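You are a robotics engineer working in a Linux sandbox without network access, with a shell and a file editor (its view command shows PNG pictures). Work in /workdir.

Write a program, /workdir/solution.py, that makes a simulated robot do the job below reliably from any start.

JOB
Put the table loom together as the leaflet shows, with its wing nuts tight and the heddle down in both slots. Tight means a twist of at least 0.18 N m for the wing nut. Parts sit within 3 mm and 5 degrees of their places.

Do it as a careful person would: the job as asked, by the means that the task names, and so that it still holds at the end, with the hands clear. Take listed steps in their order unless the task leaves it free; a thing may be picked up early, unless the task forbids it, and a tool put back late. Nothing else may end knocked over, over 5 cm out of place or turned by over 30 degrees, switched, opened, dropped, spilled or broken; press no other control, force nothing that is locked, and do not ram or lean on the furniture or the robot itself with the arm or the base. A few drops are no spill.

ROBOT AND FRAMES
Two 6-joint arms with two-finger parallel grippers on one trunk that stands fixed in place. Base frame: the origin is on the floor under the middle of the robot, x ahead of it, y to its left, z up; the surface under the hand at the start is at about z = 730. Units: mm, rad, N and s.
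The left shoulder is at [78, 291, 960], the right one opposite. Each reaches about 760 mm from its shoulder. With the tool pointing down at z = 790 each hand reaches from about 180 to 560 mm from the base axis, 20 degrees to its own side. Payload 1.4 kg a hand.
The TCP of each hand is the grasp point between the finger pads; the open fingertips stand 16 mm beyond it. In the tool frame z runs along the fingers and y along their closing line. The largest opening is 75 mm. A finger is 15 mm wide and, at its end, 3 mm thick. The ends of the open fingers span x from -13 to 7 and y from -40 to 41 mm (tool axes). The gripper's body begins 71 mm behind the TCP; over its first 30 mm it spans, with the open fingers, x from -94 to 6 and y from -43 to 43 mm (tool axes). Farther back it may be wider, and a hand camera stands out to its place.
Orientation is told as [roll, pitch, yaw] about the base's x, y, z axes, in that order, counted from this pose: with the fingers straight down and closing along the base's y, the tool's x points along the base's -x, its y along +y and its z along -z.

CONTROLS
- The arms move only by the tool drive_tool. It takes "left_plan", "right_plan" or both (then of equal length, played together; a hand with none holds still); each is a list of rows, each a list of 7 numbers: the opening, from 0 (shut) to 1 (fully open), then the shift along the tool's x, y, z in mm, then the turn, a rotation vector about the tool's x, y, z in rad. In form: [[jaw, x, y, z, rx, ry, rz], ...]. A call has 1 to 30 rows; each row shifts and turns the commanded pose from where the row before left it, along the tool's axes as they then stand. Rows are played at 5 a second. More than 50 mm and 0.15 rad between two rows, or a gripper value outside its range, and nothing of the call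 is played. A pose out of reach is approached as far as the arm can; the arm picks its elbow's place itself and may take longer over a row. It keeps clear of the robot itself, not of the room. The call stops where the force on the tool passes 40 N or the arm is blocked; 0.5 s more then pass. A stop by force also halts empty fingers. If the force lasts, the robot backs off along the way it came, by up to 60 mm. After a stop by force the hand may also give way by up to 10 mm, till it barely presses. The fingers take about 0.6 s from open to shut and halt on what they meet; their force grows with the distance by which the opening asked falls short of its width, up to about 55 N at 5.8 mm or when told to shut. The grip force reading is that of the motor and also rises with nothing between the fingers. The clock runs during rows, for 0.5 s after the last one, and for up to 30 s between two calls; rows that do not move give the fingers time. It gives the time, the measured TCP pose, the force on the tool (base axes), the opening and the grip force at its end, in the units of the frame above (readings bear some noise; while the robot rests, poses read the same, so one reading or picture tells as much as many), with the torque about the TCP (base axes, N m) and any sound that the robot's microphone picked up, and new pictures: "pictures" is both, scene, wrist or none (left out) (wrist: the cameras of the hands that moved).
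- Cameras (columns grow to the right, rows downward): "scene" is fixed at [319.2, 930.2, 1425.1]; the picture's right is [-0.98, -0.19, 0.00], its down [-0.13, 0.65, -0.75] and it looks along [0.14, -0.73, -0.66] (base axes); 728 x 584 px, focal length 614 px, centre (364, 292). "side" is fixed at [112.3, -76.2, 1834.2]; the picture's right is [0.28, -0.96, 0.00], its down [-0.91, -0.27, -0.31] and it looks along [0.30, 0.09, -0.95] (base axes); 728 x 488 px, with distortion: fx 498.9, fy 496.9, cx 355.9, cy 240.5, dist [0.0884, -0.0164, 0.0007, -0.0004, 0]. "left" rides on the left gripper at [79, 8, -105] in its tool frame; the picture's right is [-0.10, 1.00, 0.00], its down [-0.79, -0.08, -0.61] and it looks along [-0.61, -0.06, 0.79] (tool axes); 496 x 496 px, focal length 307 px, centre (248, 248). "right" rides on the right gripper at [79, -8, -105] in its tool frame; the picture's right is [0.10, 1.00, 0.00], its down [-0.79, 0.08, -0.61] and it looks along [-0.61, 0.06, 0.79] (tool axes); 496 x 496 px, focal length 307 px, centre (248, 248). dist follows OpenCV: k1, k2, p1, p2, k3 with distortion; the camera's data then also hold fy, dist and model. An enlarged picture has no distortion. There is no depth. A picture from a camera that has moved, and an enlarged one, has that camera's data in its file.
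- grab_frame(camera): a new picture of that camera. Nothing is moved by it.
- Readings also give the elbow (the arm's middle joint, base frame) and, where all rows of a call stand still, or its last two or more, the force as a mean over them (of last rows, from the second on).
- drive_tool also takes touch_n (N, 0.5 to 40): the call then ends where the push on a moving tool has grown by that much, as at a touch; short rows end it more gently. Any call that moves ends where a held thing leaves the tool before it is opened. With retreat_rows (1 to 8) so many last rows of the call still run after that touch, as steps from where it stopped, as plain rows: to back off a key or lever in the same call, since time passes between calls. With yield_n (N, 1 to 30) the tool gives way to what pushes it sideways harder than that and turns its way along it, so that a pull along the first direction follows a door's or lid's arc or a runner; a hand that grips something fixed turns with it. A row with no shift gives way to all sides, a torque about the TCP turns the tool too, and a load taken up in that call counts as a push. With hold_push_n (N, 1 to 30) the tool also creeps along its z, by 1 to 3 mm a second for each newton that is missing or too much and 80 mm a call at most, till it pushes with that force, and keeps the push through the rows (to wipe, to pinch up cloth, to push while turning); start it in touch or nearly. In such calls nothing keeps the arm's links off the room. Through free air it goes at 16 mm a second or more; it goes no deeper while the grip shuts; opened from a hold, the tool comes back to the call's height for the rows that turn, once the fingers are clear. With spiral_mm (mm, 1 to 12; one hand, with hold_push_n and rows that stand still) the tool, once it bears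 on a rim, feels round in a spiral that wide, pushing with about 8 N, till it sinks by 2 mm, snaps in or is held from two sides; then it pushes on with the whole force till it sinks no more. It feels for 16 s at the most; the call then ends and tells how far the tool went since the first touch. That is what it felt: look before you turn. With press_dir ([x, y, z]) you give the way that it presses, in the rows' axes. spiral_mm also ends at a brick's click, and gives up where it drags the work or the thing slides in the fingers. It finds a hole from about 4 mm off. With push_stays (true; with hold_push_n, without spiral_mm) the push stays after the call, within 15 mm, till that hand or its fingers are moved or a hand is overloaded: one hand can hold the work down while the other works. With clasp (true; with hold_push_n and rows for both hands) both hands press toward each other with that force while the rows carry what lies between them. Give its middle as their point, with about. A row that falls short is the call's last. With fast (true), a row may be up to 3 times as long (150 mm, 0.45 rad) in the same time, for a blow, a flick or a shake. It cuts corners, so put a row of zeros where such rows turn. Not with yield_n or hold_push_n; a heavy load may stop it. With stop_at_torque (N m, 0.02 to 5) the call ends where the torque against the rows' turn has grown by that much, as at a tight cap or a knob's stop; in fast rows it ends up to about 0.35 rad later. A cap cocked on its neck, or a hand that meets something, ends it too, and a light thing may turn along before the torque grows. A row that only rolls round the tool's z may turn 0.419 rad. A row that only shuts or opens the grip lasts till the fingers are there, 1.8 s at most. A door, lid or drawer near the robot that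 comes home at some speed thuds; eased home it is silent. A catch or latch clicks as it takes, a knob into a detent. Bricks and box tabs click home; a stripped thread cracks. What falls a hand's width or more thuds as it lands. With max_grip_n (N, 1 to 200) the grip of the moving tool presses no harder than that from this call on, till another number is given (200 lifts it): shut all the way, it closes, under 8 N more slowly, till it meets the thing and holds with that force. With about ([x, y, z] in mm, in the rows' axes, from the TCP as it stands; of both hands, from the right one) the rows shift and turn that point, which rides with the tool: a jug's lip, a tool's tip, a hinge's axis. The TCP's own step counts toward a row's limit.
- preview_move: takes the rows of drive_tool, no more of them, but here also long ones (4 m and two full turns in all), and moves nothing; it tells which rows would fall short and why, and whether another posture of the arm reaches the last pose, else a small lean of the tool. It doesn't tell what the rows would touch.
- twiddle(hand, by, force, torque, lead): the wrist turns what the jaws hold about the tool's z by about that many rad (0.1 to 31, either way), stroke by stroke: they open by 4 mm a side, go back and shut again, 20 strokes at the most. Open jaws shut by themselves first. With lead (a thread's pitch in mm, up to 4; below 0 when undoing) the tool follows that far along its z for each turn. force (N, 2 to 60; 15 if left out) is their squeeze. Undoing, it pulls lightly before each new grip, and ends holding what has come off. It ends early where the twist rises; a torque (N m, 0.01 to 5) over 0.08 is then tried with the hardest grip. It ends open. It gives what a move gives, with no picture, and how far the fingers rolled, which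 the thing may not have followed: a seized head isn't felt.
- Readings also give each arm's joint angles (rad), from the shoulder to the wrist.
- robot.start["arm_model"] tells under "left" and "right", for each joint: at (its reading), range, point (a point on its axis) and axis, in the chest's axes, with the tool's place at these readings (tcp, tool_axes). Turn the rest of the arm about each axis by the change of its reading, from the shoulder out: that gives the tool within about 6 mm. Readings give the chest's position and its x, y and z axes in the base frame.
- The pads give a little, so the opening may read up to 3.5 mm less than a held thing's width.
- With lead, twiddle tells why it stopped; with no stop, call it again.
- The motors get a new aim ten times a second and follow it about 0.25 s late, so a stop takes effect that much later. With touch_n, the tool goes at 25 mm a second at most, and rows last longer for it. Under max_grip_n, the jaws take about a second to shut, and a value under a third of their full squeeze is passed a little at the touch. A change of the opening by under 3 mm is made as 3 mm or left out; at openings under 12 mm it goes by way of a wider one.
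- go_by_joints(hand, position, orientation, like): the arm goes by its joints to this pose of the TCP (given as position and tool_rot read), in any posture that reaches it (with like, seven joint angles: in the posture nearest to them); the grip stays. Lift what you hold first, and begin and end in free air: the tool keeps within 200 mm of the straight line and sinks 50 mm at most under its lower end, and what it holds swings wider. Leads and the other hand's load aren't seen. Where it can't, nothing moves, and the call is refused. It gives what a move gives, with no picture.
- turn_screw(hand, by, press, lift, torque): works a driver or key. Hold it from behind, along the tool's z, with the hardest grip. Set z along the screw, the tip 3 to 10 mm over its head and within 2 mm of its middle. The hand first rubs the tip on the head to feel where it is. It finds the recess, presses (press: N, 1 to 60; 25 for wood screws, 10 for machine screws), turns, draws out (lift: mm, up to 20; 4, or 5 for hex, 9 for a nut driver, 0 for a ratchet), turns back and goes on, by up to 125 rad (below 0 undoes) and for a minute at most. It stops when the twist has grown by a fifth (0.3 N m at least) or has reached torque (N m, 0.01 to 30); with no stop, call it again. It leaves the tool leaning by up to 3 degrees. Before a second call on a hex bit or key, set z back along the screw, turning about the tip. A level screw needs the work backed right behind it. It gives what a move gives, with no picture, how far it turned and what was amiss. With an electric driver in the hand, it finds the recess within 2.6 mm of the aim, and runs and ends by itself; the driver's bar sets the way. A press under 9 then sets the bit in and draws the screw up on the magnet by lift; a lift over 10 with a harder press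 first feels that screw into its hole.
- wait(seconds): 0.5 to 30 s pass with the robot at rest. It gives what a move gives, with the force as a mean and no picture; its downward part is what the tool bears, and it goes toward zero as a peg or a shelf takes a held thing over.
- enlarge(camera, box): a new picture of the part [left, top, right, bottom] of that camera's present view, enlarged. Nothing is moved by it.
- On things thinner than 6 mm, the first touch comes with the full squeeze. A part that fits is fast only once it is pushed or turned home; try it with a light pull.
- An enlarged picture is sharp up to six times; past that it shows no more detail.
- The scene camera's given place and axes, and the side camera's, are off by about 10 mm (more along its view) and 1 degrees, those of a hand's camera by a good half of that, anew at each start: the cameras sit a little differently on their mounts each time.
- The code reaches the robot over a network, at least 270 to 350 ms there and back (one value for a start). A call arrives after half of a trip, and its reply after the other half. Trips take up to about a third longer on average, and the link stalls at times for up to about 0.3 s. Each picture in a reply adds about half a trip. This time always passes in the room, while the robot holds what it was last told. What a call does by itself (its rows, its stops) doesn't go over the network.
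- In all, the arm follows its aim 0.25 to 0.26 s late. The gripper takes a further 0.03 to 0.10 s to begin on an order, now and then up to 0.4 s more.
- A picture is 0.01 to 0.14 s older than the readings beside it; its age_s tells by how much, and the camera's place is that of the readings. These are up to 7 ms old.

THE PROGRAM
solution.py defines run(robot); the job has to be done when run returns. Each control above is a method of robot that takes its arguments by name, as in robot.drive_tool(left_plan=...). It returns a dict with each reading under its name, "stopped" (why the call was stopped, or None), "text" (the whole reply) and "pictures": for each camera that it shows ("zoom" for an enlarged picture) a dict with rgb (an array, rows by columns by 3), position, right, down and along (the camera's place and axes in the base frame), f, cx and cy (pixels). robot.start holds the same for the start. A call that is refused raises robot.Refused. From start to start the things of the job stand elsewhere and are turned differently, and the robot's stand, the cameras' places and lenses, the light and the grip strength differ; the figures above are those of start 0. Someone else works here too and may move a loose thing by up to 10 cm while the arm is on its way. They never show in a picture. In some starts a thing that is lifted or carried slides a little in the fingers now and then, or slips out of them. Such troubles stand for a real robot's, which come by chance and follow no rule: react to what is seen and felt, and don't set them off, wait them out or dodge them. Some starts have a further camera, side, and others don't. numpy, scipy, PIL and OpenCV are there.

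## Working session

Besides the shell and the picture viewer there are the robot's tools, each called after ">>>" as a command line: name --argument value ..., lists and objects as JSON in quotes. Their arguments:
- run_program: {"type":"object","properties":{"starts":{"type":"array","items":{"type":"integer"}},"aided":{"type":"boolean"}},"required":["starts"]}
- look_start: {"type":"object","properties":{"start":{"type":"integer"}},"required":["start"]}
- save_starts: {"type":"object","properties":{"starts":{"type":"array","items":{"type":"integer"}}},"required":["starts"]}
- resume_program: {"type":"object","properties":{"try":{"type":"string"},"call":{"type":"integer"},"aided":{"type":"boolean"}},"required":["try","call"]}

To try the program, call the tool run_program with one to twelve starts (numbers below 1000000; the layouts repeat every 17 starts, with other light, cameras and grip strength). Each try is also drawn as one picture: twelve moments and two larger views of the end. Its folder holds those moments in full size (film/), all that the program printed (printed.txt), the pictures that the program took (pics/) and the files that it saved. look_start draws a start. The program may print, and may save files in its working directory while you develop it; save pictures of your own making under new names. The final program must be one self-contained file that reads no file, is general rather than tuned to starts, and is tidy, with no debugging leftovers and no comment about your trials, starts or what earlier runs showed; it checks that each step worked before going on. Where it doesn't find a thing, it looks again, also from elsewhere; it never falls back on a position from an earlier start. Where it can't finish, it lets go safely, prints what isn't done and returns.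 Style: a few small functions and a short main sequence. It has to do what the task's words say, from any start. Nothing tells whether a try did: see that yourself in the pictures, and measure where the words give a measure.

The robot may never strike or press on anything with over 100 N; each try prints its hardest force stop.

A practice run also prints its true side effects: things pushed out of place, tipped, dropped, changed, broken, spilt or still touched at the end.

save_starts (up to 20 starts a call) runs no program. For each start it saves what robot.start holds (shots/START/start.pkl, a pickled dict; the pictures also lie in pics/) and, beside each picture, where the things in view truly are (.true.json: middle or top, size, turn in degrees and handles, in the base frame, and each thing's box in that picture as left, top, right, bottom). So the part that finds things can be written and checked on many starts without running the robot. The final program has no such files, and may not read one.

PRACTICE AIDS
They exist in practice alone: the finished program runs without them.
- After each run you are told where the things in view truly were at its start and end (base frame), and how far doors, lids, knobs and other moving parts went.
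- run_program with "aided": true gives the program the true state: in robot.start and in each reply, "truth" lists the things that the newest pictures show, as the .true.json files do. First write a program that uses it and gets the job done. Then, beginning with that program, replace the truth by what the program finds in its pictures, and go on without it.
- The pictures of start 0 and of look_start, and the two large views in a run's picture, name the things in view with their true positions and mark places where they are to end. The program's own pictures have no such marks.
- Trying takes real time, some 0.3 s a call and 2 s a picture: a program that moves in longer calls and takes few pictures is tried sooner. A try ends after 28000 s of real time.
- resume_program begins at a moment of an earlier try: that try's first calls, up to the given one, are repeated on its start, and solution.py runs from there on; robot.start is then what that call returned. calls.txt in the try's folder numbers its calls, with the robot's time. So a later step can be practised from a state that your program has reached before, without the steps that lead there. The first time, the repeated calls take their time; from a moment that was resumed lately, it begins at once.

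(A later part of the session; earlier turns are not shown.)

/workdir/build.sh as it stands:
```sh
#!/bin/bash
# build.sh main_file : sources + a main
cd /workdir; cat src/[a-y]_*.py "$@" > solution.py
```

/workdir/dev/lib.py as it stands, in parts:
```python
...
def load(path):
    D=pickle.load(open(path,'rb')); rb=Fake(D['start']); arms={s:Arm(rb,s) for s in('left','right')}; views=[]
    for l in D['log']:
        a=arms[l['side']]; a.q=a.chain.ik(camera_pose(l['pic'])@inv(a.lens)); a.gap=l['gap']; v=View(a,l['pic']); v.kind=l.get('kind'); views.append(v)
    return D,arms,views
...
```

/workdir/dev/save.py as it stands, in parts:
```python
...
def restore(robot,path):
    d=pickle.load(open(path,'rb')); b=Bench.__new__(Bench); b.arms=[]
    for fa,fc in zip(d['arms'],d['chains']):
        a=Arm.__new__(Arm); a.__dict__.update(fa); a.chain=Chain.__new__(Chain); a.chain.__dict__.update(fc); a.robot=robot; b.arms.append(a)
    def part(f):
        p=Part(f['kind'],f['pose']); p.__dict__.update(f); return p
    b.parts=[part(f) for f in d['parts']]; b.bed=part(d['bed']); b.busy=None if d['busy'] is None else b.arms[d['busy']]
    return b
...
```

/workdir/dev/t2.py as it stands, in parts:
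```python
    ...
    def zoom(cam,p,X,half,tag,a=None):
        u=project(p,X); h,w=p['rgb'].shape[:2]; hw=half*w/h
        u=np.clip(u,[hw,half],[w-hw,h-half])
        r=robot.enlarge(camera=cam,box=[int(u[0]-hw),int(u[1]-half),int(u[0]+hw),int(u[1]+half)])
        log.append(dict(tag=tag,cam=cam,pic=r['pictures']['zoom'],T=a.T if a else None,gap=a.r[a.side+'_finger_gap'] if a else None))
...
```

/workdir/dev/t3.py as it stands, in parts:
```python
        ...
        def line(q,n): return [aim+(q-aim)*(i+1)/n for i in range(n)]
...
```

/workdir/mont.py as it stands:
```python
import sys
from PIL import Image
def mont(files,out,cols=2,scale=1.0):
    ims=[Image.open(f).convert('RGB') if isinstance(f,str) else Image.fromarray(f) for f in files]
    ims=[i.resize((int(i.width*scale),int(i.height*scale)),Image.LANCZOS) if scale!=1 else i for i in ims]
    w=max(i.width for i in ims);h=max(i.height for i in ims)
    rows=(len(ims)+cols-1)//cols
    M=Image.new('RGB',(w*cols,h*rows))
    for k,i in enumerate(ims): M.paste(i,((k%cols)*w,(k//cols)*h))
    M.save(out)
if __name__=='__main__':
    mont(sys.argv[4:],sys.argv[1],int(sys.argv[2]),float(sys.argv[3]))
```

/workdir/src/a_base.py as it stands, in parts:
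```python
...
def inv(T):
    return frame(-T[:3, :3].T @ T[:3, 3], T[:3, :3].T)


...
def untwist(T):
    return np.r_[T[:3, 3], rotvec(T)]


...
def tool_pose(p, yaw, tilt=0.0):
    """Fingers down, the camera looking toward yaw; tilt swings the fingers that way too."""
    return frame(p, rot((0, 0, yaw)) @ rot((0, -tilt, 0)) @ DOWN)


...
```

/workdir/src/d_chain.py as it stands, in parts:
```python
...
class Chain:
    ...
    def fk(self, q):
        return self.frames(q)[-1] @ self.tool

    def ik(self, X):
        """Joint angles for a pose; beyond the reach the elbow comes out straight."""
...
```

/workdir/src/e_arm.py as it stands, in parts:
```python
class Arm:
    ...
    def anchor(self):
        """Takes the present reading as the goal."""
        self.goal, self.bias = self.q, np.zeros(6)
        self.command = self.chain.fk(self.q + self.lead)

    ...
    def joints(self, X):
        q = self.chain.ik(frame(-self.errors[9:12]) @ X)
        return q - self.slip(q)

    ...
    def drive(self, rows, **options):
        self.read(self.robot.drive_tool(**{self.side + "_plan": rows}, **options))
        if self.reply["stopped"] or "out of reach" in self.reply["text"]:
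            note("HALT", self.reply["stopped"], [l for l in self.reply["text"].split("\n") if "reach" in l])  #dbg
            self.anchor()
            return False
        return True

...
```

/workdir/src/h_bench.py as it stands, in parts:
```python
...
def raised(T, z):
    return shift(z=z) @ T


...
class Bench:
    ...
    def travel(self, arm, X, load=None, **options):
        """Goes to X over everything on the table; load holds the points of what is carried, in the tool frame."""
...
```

```bash
cd /workdir; grep -v show runs/019_start7/notes.txt | cut -c1-330 | tr -s ' '; grep -A22 spiral_mm runs/019_start7/replies.txt | grep -v -E "^(right_|left_|chest)" | head -8 | cut -c1-400
```

```text
inspect riser [-1.89 0.79 -1. ] 3.69 0.74 0.44
inspect riser [ 0.12 0.31 -0.8 ] 1.0 0.71 0.48
at grasp [ 0.12 -0.11 -0.22]
gripped 22.5 [ 1.12 -0.1 -0.3 ]
line riser [-30.44 3.33 44.34 0.2 -1.71 -0.38] 0.71 0.54 held [-2.75 0.16 2.18 0.28 -1.62 -0. ] bed [-0.8 -1.24 0.73 0.08 0.17 0.28]
line riser [-1.32 0.28 0.27 0.04 0.13 0.16] 0.74 0.22 held [-2.91 0.22 2.35 0.32 -1.81 -0. ] bed [ 0.11 -0.5 0.04 0.08 0.14 -0. ]
line riser [ 0.6 0.61 -0.51 0.04 -0.02 -0.15] 0.73 0.47 held [-2.92 0.23 2.36 0.3 -1.84 -0.01] bed [ 0.22 -1.31 0.61 0.03 0.16 0.15]
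line riser [ 0.09 0.43 -0.31 0.1 -0.05 0.17] 0.74 0.47 held [-2.88 0.22 2.34 0.24 -1.86 -0.01] bed [ 0.72 -1.1 0.8 -0.02 0.14 0.05]
T r=0 a=0 seen [ 0.1 0.17 61.26] -> [ 0.3 0.2 58.26] F [1.1, 1.0, 6.9] SPIRAL 18s [ 0.21 0.97 58.3 ] None
T r=1.5 a=0 seen [ 0.11 0.36 61.86] -> [ 1.37 0.22 53.11] F [0.4, -0.3, 1.0]
T r=1.5 a=2 seen [-0.16 0.56 61.09] -> [ 1.33 0.51 50.01] F [1.5, 0.4, 1.7]
T r=1.5 a=4 seen [-1.93 0.86 62.09] -> [-2.24 1.04 58.28] F [-0.1, -1.5, 5.7] SPIRAL 18s [-2.51 1.75 58.25] None
T r=1.5 a=6 seen [-2.04 -0.17 61.79] -> [-2.23 -0.3 58.25] F [0.4, 1.2, 5.0] SPIRAL 18s [-2.58 0.35 58.28] None
T r=1.5 a=1 seen [-0.73 2.18 59.12] -> [-1.19 2.14 58.27] F [2.9, 3.3, 6.9] SPIRAL 18s [-1.19 3.43 58.26] None
T r=1.5 a=3 seen [-3.1 1.92 63.09] -> [-1.3 2.13 58.25] F [-1.1, -0.5, 5.5] SPIRAL 18s [-1.62 2.16 58.32] None
T r=1.5 a=5 seen [-3.38 0.11 59.19] -> [-1.31 -0.41 58.09] F [2.5, 1.9, 7.4] SPIRAL 18s [-3.08 2.64 58.24] None
T r=1.5 a=7 seen [ 2.37 -0.77 60.32] -> [ 1.65 -0.35 49.92] F [0.4, -0.1, 0.9]
T r=3 a=0 seen [ 3. -0.05 62.38] -> [ 4.74 0.12 58.11] F [-0.2, 1.0, 6.5] SPIRAL 18s [ 4.68 0.72 58.16] None
T r=3 a=2 seen [-1.86 5.09 63.44] -> [-1.4 6.22 58.42] F [0.4, 0.2, 3.4] SPIRAL 18s [-1.85 7.65 58.51] None
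T r=3 a=4 seen [-5.96 1.55 61.31] -> [-4.82 1.87 58.29] F [0.7, 0.7, 5.1] SPIRAL 18s [-4.94 2.39 58.23] None
T r=3 a=6 seen [-3.7 -2.2 59.49] -> [-4.3 -2.42 58.03] F [3.6, 3.6, 6.8] SPIRAL 18s [-6.4 0.35 58.14] None
T r=3 a=1 seen [ 0.72 1.98 59.71] -> [ 0.72 1.91 58.12] F [-0.4, 0.7, 7.1] SPIRAL 18s [ 1.48 2.82 58.18] None
T r=3 a=3 seen [-5.89 2.1 60.55] -> [-2.92 2.93 58.15] F [0.9, 2.0, 6.2] SPIRAL 18s [-4.91 5.87 58. ] None
T r=3 a=5 seen [-5.23 -1.54 59.06] -> [-3.18 -1.88 58.06] F [0.0, 1.1, 5.8] SPIRAL 17s [-4.81 1.01 58.09] None
T r=3 a=7 seen [ 0.66 -1.36 60.52] -> [ 3.62 -0.5 57.84] F [1.3, 1.6, 8.0] SPIRAL 10s [ 1.76 -0.13 -1.13] stopped in row 3 (right hand): it sank and bears again, or is held from two sides; the commanded pose is now the measured one
#53 drive_tool [('right_plan', 3), ('hold_push_n', 4), ('spiral_mm', 5)]
clock: 248.4
right joints allow a turn about the tool's z of: [1.92, -2.269]
the right tool went since the first touch: [-0.6, 0.3, 0.0]
--
#79 drive_tool [('right_plan', 3), ('hold_push_n', 4), ('spiral_mm', 5)]
clock: 299.2
right joints allow a turn about the tool's z of: [1.92, -2.269]
```

```bash
cd /workdir; cat > dev/m5.py <<'EOF'
def run(robot):
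    bench=restore(robot,'/workdir/runs/011_start7/bench.pkl'); log=[]
    for arm,p,yaw,tilt in [(0,(320,170,830),-0.4,0),(1,(420,-60,830),0.5,0)]:
        arm=bench.arms[arm]; X=tool_pose(p,yaw,tilt); bench.travel(arm,raised(X,20))
        base=arm.chain.ik(arm.command); L=[]
        tri=np.r_[np.arange(0,20,1.5),np.arange(20,-20,-1.5),np.arange(-20,20,1.5),np.arange(20,0,-1.5)]*1e-3
        seq=[np.array([0.7,1,-1,1,1,1])*t for t in tri]
        seq+=[np.array([0,1,0,0,0,0])*t for t in np.r_[np.arange(0,30,5),np.arange(30,-30,-5),np.arange(-30,30,5),np.arange(30,-1,-5)]*1e-3]
        for v in seq:
            last=arm.command; arm.command=arm.chain.fk(base+v)
            arm.drive([[1.0,*map(float,untwist(inv(last)@arm.command))]])
            L.append((base+v,arm.q,arm.reply[arm.side+'_joint angles']))
        arm.anchor(); log.append(np.array([np.concatenate(l) for l in L]))
    pickle.dump(log,open('joints.pkl','wb'))
EOF
./build.sh dev/save.py dev/m5.py
```

```text
(no output)
```

>>> resume_program --try "011_start7" --call 55 --aided true

```text
start 7: the program ran to its end; ended at 429 s after 244 calls; force stops 0; side effects: none; picture: runs/020_start7/film.png
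truly, at the start (base frame, mm): loom bed middle [386.0, 69.0, 770.0], turned -92.0 degrees; frame riser middle [233.0, -81.0, 737.0], turned 20.0 degrees; frame riser middle [241.0, -342.0, 737.0], turned 165.0 degrees; frame riser middle [345.0, -237.0, 737.0], turned -68.0 degrees; frame riser middle [456.0, -203.0, 737.0], turned -109.0 degrees; side rail middle [399.0, 327.0, 746.0], turned 81.0 degrees; side rail middle [379.0, 262.0, 746.0], turned -95.0 degrees; warp beam middle [385.0, 478.0, 741.0], turned -169.0 degrees; warp beam middle [562.0, 331.0, 741.0], turned -82.0 degrees; heddle block middle [379.0, -125.0, 751.0], turned -103.0 degrees; heddle block middle [519.0, -189.0, 751.0], turned -172.0 degrees; rigid heddle middle [543.0, 63.0, 772.0], turned -89.0 degrees; wound shuttle middle [490.0, -324.0, 739.0], turned -130.0 degrees; wing nut middle [612.0, -72.0, 739.0], turned 139.0 degrees; wing nut middle [281.0, -209.0, 739.0], turned -47.0 degrees; wing nut middle [596.0, -183.0, 739.0], turned 62.0 degrees
truly, at the end (base frame, mm): loom bed middle [386.0, 69.0, 770.0], turned -92.0 degrees; frame riser middle [233.0, -81.0, 737.0], turned 20.0 degrees; frame riser middle [241.0, -342.0, 737.0], turned 165.0 degrees; frame riser middle [345.0, -237.0, 737.0], turned -68.0 degrees; frame riser middle [456.0, -203.0, 737.0], turned -109.0 degrees; side rail middle [399.0, 327.0, 746.0], turned 81.0 degrees; side rail middle [379.0, 262.0, 746.0], turned -95.0 degrees; warp beam middle [385.0, 478.0, 741.0], turned -169.0 degrees; warp beam middle [562.0, 331.0, 741.0], turned -82.0 degrees; heddle block middle [379.0, -125.0, 751.0], turned -103.0 degrees; heddle block middle [519.0, -189.0, 751.0], turned -172.0 degrees; rigid heddle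 middle [543.0, 63.0, 772.0], turned -89.0 degrees; wound shuttle middle [490.0, -324.0, 739.0], turned -130.0 degrees; wing nut middle [612.0, -72.0, 739.0], turned 139.0 degrees; wing nut middle [281.0, -209.0, 739.0], turned -47.0 degrees; wing nut middle [596.0, -183.0, 739.0], turned 62.0 degrees
```

```bash
cd /workdir; cat > dev/k7.py <<'EOF'
import pickle,numpy as np,cv2
L=pickle.load(open('/workdir/runs/020_start7/joints.pkl','rb'))
W,H=300,260; img=np.full((H*4,W*6,3),255,np.uint8)
for i,A in enumerate(L):
    c,q,d=A[:,:6]*1000,A[:,6:12]*1000,A[:,12:][:,[0,1,3,4,5,6]]*1000
    d=d*([-1,1,1,1,-1,-1] if i==0 else 1); d=d-(d-q).mean(0); n=82
    for j in range(6):
        o=c[0,j]; P=lambda x,y:(int(j*W+W/2+(x-o)*6),int(2*i*H+H/2-(y-o)*6))
        for v in range(-20,21,10): cv2.line(img,P(o-22,o+v),P(o+22,o+v),(225,)*3); cv2.line(img,P(o+v,o-22),P(o+v,o+22),(225,)*3)
        for k in range(n-1):
            cv2.line(img,P(c[k,j],d[k,j]),P(c[k+1,j],d[k+1,j]),(0,0,255)); cv2.line(img,P(c[k,j],q[k,j]),P(c[k+1,j],q[k+1,j]),(0,0,0))
        P=lambda k,y:(int(j*W+10+(k-n)*7.5),int((2*i+1)*H+H/2-(y-o)*4))
        for v in range(-30,31,10): cv2.line(img,P(n,o+v),P(len(c),o+v),(225,)*3)
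        for k in range(n,len(c)-1):
            for a,col in((c,(200,200,0)),(d,(0,0,255)),(q,(0,0,0))): cv2.line(img,P(k,a[k,j]),P(k+1,a[k+1,j]),col)
cv2.imwrite('/workdir/tmp/a.png',img)
EOF
python dev/k7.py
```

```text
(no output)
```

View /workdir/tmp/a.png

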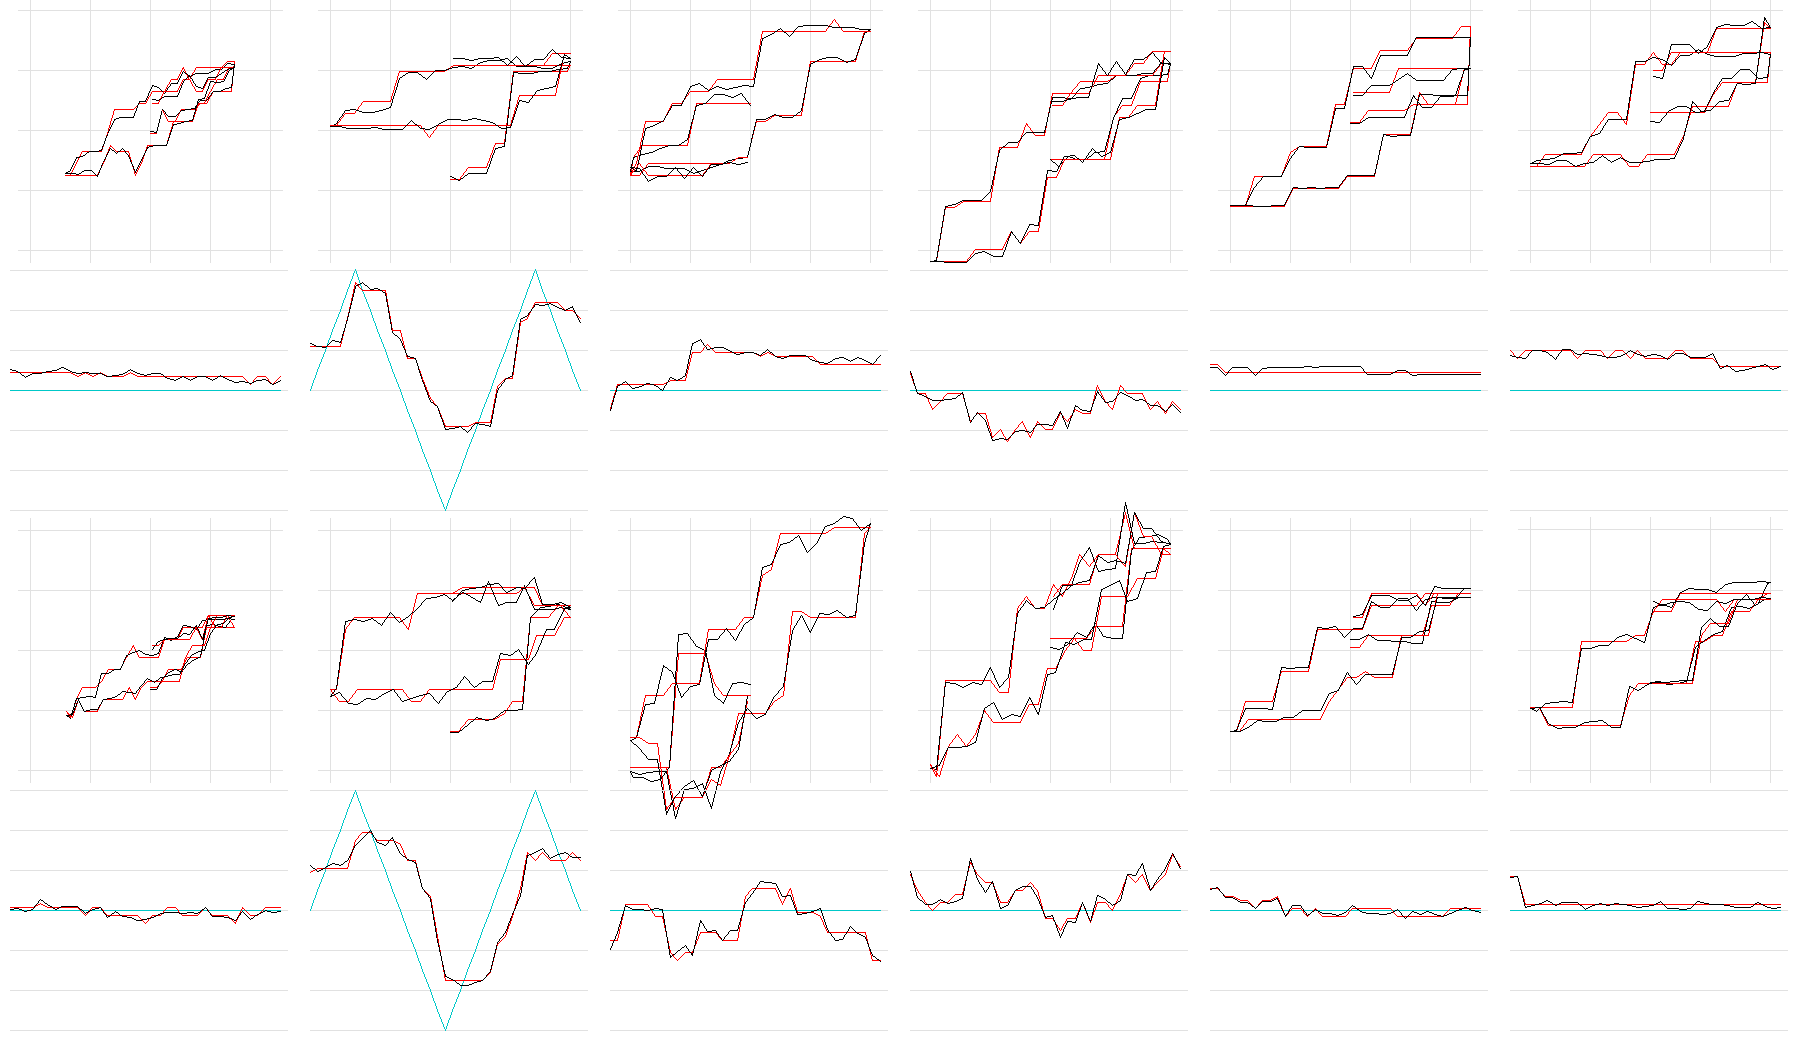

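```bash
cd /workdir; ls runs/019_start7/pics | grep zoom.png; python - <<'EOF'
import cv2,glob,numpy as np
from mont import mont
fs=sorted(glob.glob('runs/019_start7/pics/*zoom.png'))
ims=[]
for f in (fs[1],fs[3]):
    im=cv2.imread(f)[...,::-1]; im=np.uint8(255*np.clip(im/150.,0,1)**0.7)[130:420,110:400]
    ims.append(cv2.resize(im,None,fx=3,fy=3,interpolation=cv2.INTER_CUBIC))
mont(ims,'tmp/a.png',2)
EOF
```

```text
079_zoom.png
085_zoom.png
098_zoom.png
107_zoom.png
116_zoom.png
124_zoom.png
```

View /workdir/tmp/a.png

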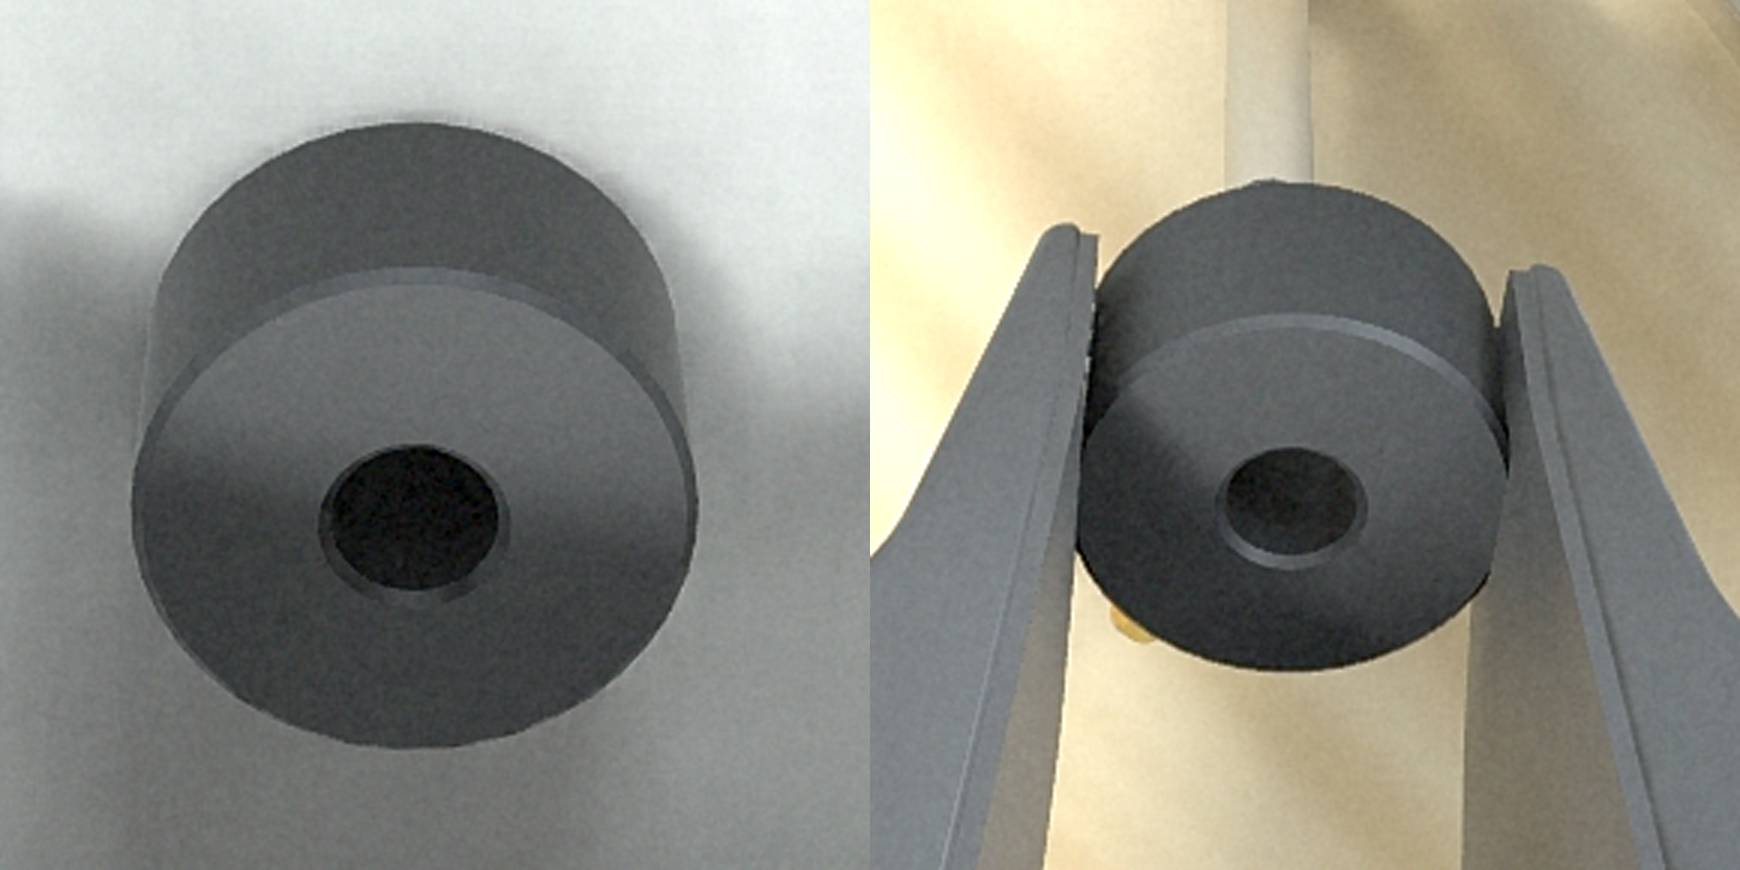

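```bash
cd /workdir; ls; ls src dev; wc -l src/*; cat build.sh; cat src/a_base.py src/a_debug.py src/b_shape.py src/b_tparts.py
```

```text
build.sh
dev
mont.py
pics
runs
shots
solution.py
src
start0
tmp
dev:
g1.py
g2.py
g3.py
g4.py
g5.py
g6.py
g7.py
geo.py
h1.py
h10.py
h11.py
h12.py
h2.py
h3.py
h4.py
h5.py
h6.py
h7.py
h8.py
h9.py
k1.py
k2.py
k3.py
k4.py
k5.py
k6.py
k7.py
kin0.py
layouts.py
lib.py
m1.py
m2.py
m3.py
m4.py
m5.py
m6.py
save.py
t1.py
t2.py
t3.py
t4.py
vis0.py

src:
a_base.py
a_debug.py
b_shape.py
b_tparts.py
c_vision.py
d_chain.py
e_arm.py
f_calib.py
g_find.py
h_bench.py
i_plan.py
j_work.py
   86 src/a_base.py
   13 src/a_debug.py
   84 src/b_shape.py
   48 src/b_tparts.py
  143 src/c_vision.py
   62 src/d_chain.py
  116 src/e_arm.py
   61 src/f_calib.py
   96 src/g_find.py
  135 src/h_bench.py
   83 src/i_plan.py
   79 src/j_work.py
 1006 total
#!/bin/bash
# build.sh main_file : sources + a main
cd /workdir; cat src/[a-y]_*.py "$@" > solution.py
"""Puts the table loom together.

Both hand cameras find the parts by colour and measure them by fitting their outlines.
Views of the bed calibrate the arms. Each part is then picked, lined up by sight, put
in its place and checked. Units: mm, rad, N. A pose is a 4 x 4 matrix in the base frame.
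"""
from functools import cache
from itertools import product

import cv2
import numpy as np
from scipy.optimize import least_squares
from scipy.spatial import ConvexHull
from scipy.spatial.transform import Rotation

TABLE = 730.0
PI = np.pi
DOWN = np.diag([-1.0, 1.0, -1.0])


class Trouble(Exception):
    """A step did not work out."""


# ---------------------------------------------------------------- poses

def rot(v):
    return cv2.Rodrigues(np.asarray(v, float))[0]


def rotvec(T):
    return Rotation.from_matrix(T[:3, :3]).as_rotvec()


def frame(p=(0, 0, 0), R=np.eye(3)):
    T = np.eye(4)
    T[:3, :3], T[:3, 3] = R, p
    return T


def shift(x=0.0, y=0.0, z=0.0, yaw=0.0):
    return frame((x, y, z), rot((0, 0, yaw)))


def inv(T):
    return frame(-T[:3, :3].T @ T[:3, 3], T[:3, :3].T)


def apply(T, p):
    return np.asarray(p, float) @ T[:3, :3].T + T[:3, 3]


def twist(d):
    return frame(d[:3], rot(d[3:]))


def untwist(T):
    return np.r_[T[:3, 3], rotvec(T)]


def wrap(angle, period=2 * PI):
    return (angle + period / 2) % period - period / 2


def yaw_of(T):
    return np.arctan2(T[1, 0], T[0, 0])


def norm(v):
    return np.linalg.norm(v, axis=-1)


def tool_pose(p, yaw, tilt=0.0):
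    """Fingers down, the camera looking toward yaw; tilt swings the fingers that way too."""
    return frame(p, rot((0, 0, yaw)) @ rot((0, -tilt, 0)) @ DOWN)


def camera_pose(picture):
    axes = np.array([picture["right"], picture["down"], picture["along"]]).T
    return frame(picture["position"], Rotation.from_matrix(axes).as_matrix())


def between(A, B, t):
    return frame(A[:3, 3] + t * (B[:3, 3] - A[:3, 3]), A[:3, :3] @ rot(t * rotvec(inv(A) @ B)))


import pickle, time  #dbg
np.set_printoptions(precision=2, suppress=True, linewidth=200)  #dbg
NOTES = []  #dbg
def note(*a):  #dbg
    NOTES.append(' '.join(str(np.round(x, 2)) if isinstance(x, (float, np.floating)) else str(x) for x in a))  #dbg
    open('notes.txt', 'a').write(NOTES[-1] + '\n')  #dbg
SHOWN = [0]; GRASP = [np.eye(4)]  #dbg
def show(view, items, others=(), scale=1):  #dbg
    img = view.rgb.copy()  #dbg
    for k, (shape, T) in enumerate(items):  #dbg
        i, w = outline(view, shape, T, [*(o for o in others if o[0] is not shape), *hand_of(view, shape)])  #dbg
        for u in view.project(apply(T, shape.points[i])): cv2.circle(img, tuple(np.rint(u * 8).astype(int)), 4, [(0, 255, 0), (255, 0, 255), (0, 255, 255)][k % 3], -1, cv2.LINE_AA, 3)  #dbg
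    SHOWN[0] += 1; cv2.imwrite(f'show_{SHOWN[0]:03d}.jpg', img[..., ::-1], [1, 93]); note('  show', SHOWN[0])  #dbg
# ---------------------------------------------------------------- shapes

def box(x, y, z):
    return np.array(list(product(x, y, z)), float)


def prism(outline, axis, span):
    return np.array([np.insert(np.array(p, float), axis, s) for p in outline for s in span])


def lathe(profile, at=(0, 0), sides=16):
    angles = np.arange(sides) * 2 * PI / sides
    return np.array([(at[0] + r * np.cos(a), at[1] + r * np.sin(a), z) for r, z in profile for a in angles])


def peg(at, top):
    return lathe([(3, 1), (3, top - 2.5), (1.9, top)], at, 12)


def solid_edges(corners, step):
    """Face planes of a convex solid and points on its edges: place, direction, two normals, weight."""
    hull, rows = ConvexHull(corners), []
    normals = hull.equations[:, :3]
    for i, (triangle, neighbours) in enumerate(zip(hull.simplices, hull.neighbors)):
        for k, j in enumerate(neighbours):
            if j > i and normals[i] @ normals[j] < 0.9999:
                a, b = corners[np.delete(triangle, k)]
                length = norm(b - a)
                count = max(1, round(length / step))
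                rows += [np.r_[a + (b - a) * (t + 0.5) / count, (b - a) / length, normals[i], normals[j],
                               min(1, length / step)] for t in range(count)]
    return np.unique(hull.equations.round(4), axis=0), np.array(rows)


class Shape:
    """A union of convex solids. Holes add a rim to look for; plain solids only hide and collide."""

    def __init__(self, solids, holes=(), plain=(), step=3.0):
        self.solids = [*solids, *plain]
        self.planes, edges = zip(*(solid_edges(s, step) for s in self.solids))
        self.skin = np.vstack([e[:, :3] for e in edges])
        self.radius = norm(self.skin).max()
        rows = [self.uncovered(e, k) for k, e in enumerate(edges[:len(solids)])]
        angles = np.arange(16) * PI / 8
        c, s, o = np.cos(angles), np.sin(angles), np.zeros(16)
        rows += [np.c_[x + r * c, y + r * s, z + o, -s, c, o, o, o, o + 1, o, o, o - 1, o + 1] for x, y, z, r in holes]
        self.points, self.along, self.left, self.right, weight = np.split(np.vstack(rows), [3, 6, 9, 12], axis=1)
        self.weight, self.sharp = weight[:, 0], (self.left * self.right).sum(1) < 0.8

    def uncovered(self, e, own):
        for P in self.planes[:own] + self.planes[own + 1:]:
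            depth = e[:, :3] @ P[:, :3].T + P[:, 3]
            parallel = np.maximum(e[:, 6:9] @ P[:, :3].T, e[:, 9:12] @ P[:, :3].T) > 0.9
            flush = ((np.abs(depth) < 0.02) & parallel).any(1)
            e = e[depth.max(1) > np.where(flush, 0.02, -0.02)]
        return e

    def hides(self, eye, points, margin=0.0):
        ray = points - eye
        hit, end = np.zeros(len(points), bool), 1 - 1 / norm(ray)
        for P in self.planes:
            rate = ray @ P[:, :3].T
            t = (margin - P[:, :3] @ eye - P[:, 3]) / np.where(np.abs(rate) < 1e-9, 1e-9, rate)
            enter, leave = np.where(rate < 0, t, 0).max(1), np.where(rate >= 0, t, np.inf).min(1)
            hit |= enter < np.minimum(leave - 1e-3, end)
        return hit

    def distance(self, points, far=30.0):
        """Least distance of the points from this shape, at most far; negative inside."""
        best = far
        for corners, P in zip(self.solids, self.planes):
            near = points[((points > corners.min(0) - best) & (points < corners.max(0) + best)).all(1)]
            if len(near):
                best = min(best, (near @ P[:, :3].T + P[:, 3]).max(1).min())
        return best


def clearance(a, A, b, B):
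    D = inv(A) @ B
    if norm(D[:3, 3]) > a.radius + b.radius + 30:
        return 30.0
    return min(a.distance(apply(D, b.skin)), b.distance(apply(inv(D), a.skin)))


SIDES = (-1, 1)
STAND = 8.0
BOLTS = [(105 * a, 85 * b) for a in SIDES for b in SIDES]
SHAPES = {
    "bed": Shape([box((-129.2, 129.2), (-109.2, 109.2), (0.8, 17.2)), *(peg(at, 79) for at in BOLTS),
                  *(peg((66 * a, -39), 33) for a in SIDES)], step=4),
    "bed top": Shape([box((-129.2, 129.2), (-109.2, 109.2), (16.7, 17.2))], step=4),
    "shuttle": Shape([box((-62.3, 62.3), (-13, 13), (0, 16)), box((-37, 37), (-14, 14), (0, 17)),
                      *(prism([(58 * a, 3 * b), (58 * a, 13 * b), (66 * a, 13 * b), (78 * a, 9.2 * b), (78 * a, 5 * b)],
                              2, (0, 16)) for a in SIDES for b in SIDES)], step=2.5),
    "riser": Shape([lathe([(12, 0), (12, 14)], sides=32)], [(0, 0, 14, 3.5)], step=2),
    "rail": Shape([box((-100, 100), (-12, 12), (0, 20)), *(peg((16 * a, 0), 32) for a in SIDES)],
                  [(85 * a, 0, 20, 3.55) for a in SIDES]),
    "beam": Shape([box((-120, 120), (-13, 13), (0, 16))], [(105 * a, 0, 16, 3.55) for a in SIDES],
                  [box((-68, 68), (-3, 3), (15, 23))]),
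    "nut": Shape([lathe([(7.5, 0), (6.6, 9.8)], sides=24),
                  *(prism([(5 * a, 0.9), (11.9 * a, 3.2), (16.5 * a, 11.1), (15.4 * a, 18), (10.6 * a, 18),
                           (5.5 * a, 9.5)], 1, (-1.66, 1.66)) for a in SIDES)], [(0, 0, 9.8, 3.3)], step=1.2),
    "block": Shape([box((-25, 25), (-11, 11), (0, 28)),
                    *(prism([(4.6 * a, 27), (25 * a, 27), (25 * a, 28), (20 * a, 42), (7 * a, 42), (4.6 * a, 39)],
                            1, (-11, 11)) for a in SIDES)], step=2),
    "heddle": Shape([box((-116, 116), (-4, 4), (55, 68)), box((-81, 81), (-3, 3), (0, 9.5)),
                     *(box((80.5 * a, 88.7 * a), (-3, 3), (0, 56)) for a in SIDES)],
                    plain=[box((-81, 81), (-1, 1), (1, 56))]),
    "stand": Shape([box((-80, 80), (-22, 22), (0, 8))], plain=[box((-70, 70), (-17, 17), (7, 26))]),
}


@cache
def hand_shape(gap, with_camera=False):
    """The gripper in its tool frame: two fingers, their racks and the body."""
    tip = [(5.8, 0, 14.7), (5.5, 2.9, 14.7), (-4.9, 0, 14.7), (-4.9, 2.9, 14.7), (-17.3, 0, 0.9)]
    waist = [(6.9, 0.4, -12.9), (6.4, 7.4, -12.9), (-27.8, 0.4, -12.9), (-23.8, 5.9, -12.9)]
    root = [(9.2, 1.5, -46.1), (7.3, 20.4, -46.1), (-53.8, 1.5, -46.1), (-45.8, 16.3, -46.1)]
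    heel = [(10, 1.5, -58), (8, 23, -58), (-60, 1.5, -58), (-60, 23, -58)]
    parts = [[np.array([(x, s * (gap / 2 + y), z) for x, y, z in part]) for s in SIDES]
             for part in (tip + waist, waist + root, root + heel)]
    wide = max(45, gap / 2 + 30)
    body = [box((-94, 8), (-wide, wide), (-101, -57)), box((-80, -8), (-36, 36), (-200, -100))]
    camera = [prism([(91, -101), (72, -116), (105, -119), (86, -134)], 1, (-22, 22)), box((-9, 85), (-14, 14), (-134, -118))]
    return Shape(parts[0] + parts[1], plain=parts[2] + body + camera * with_camera, step=2.5)


def hand_of(view, shape):
    hand = hand_shape(round(view.gap))
    return [] if shape is hand else [(hand, view.tool, 1.0)]
```

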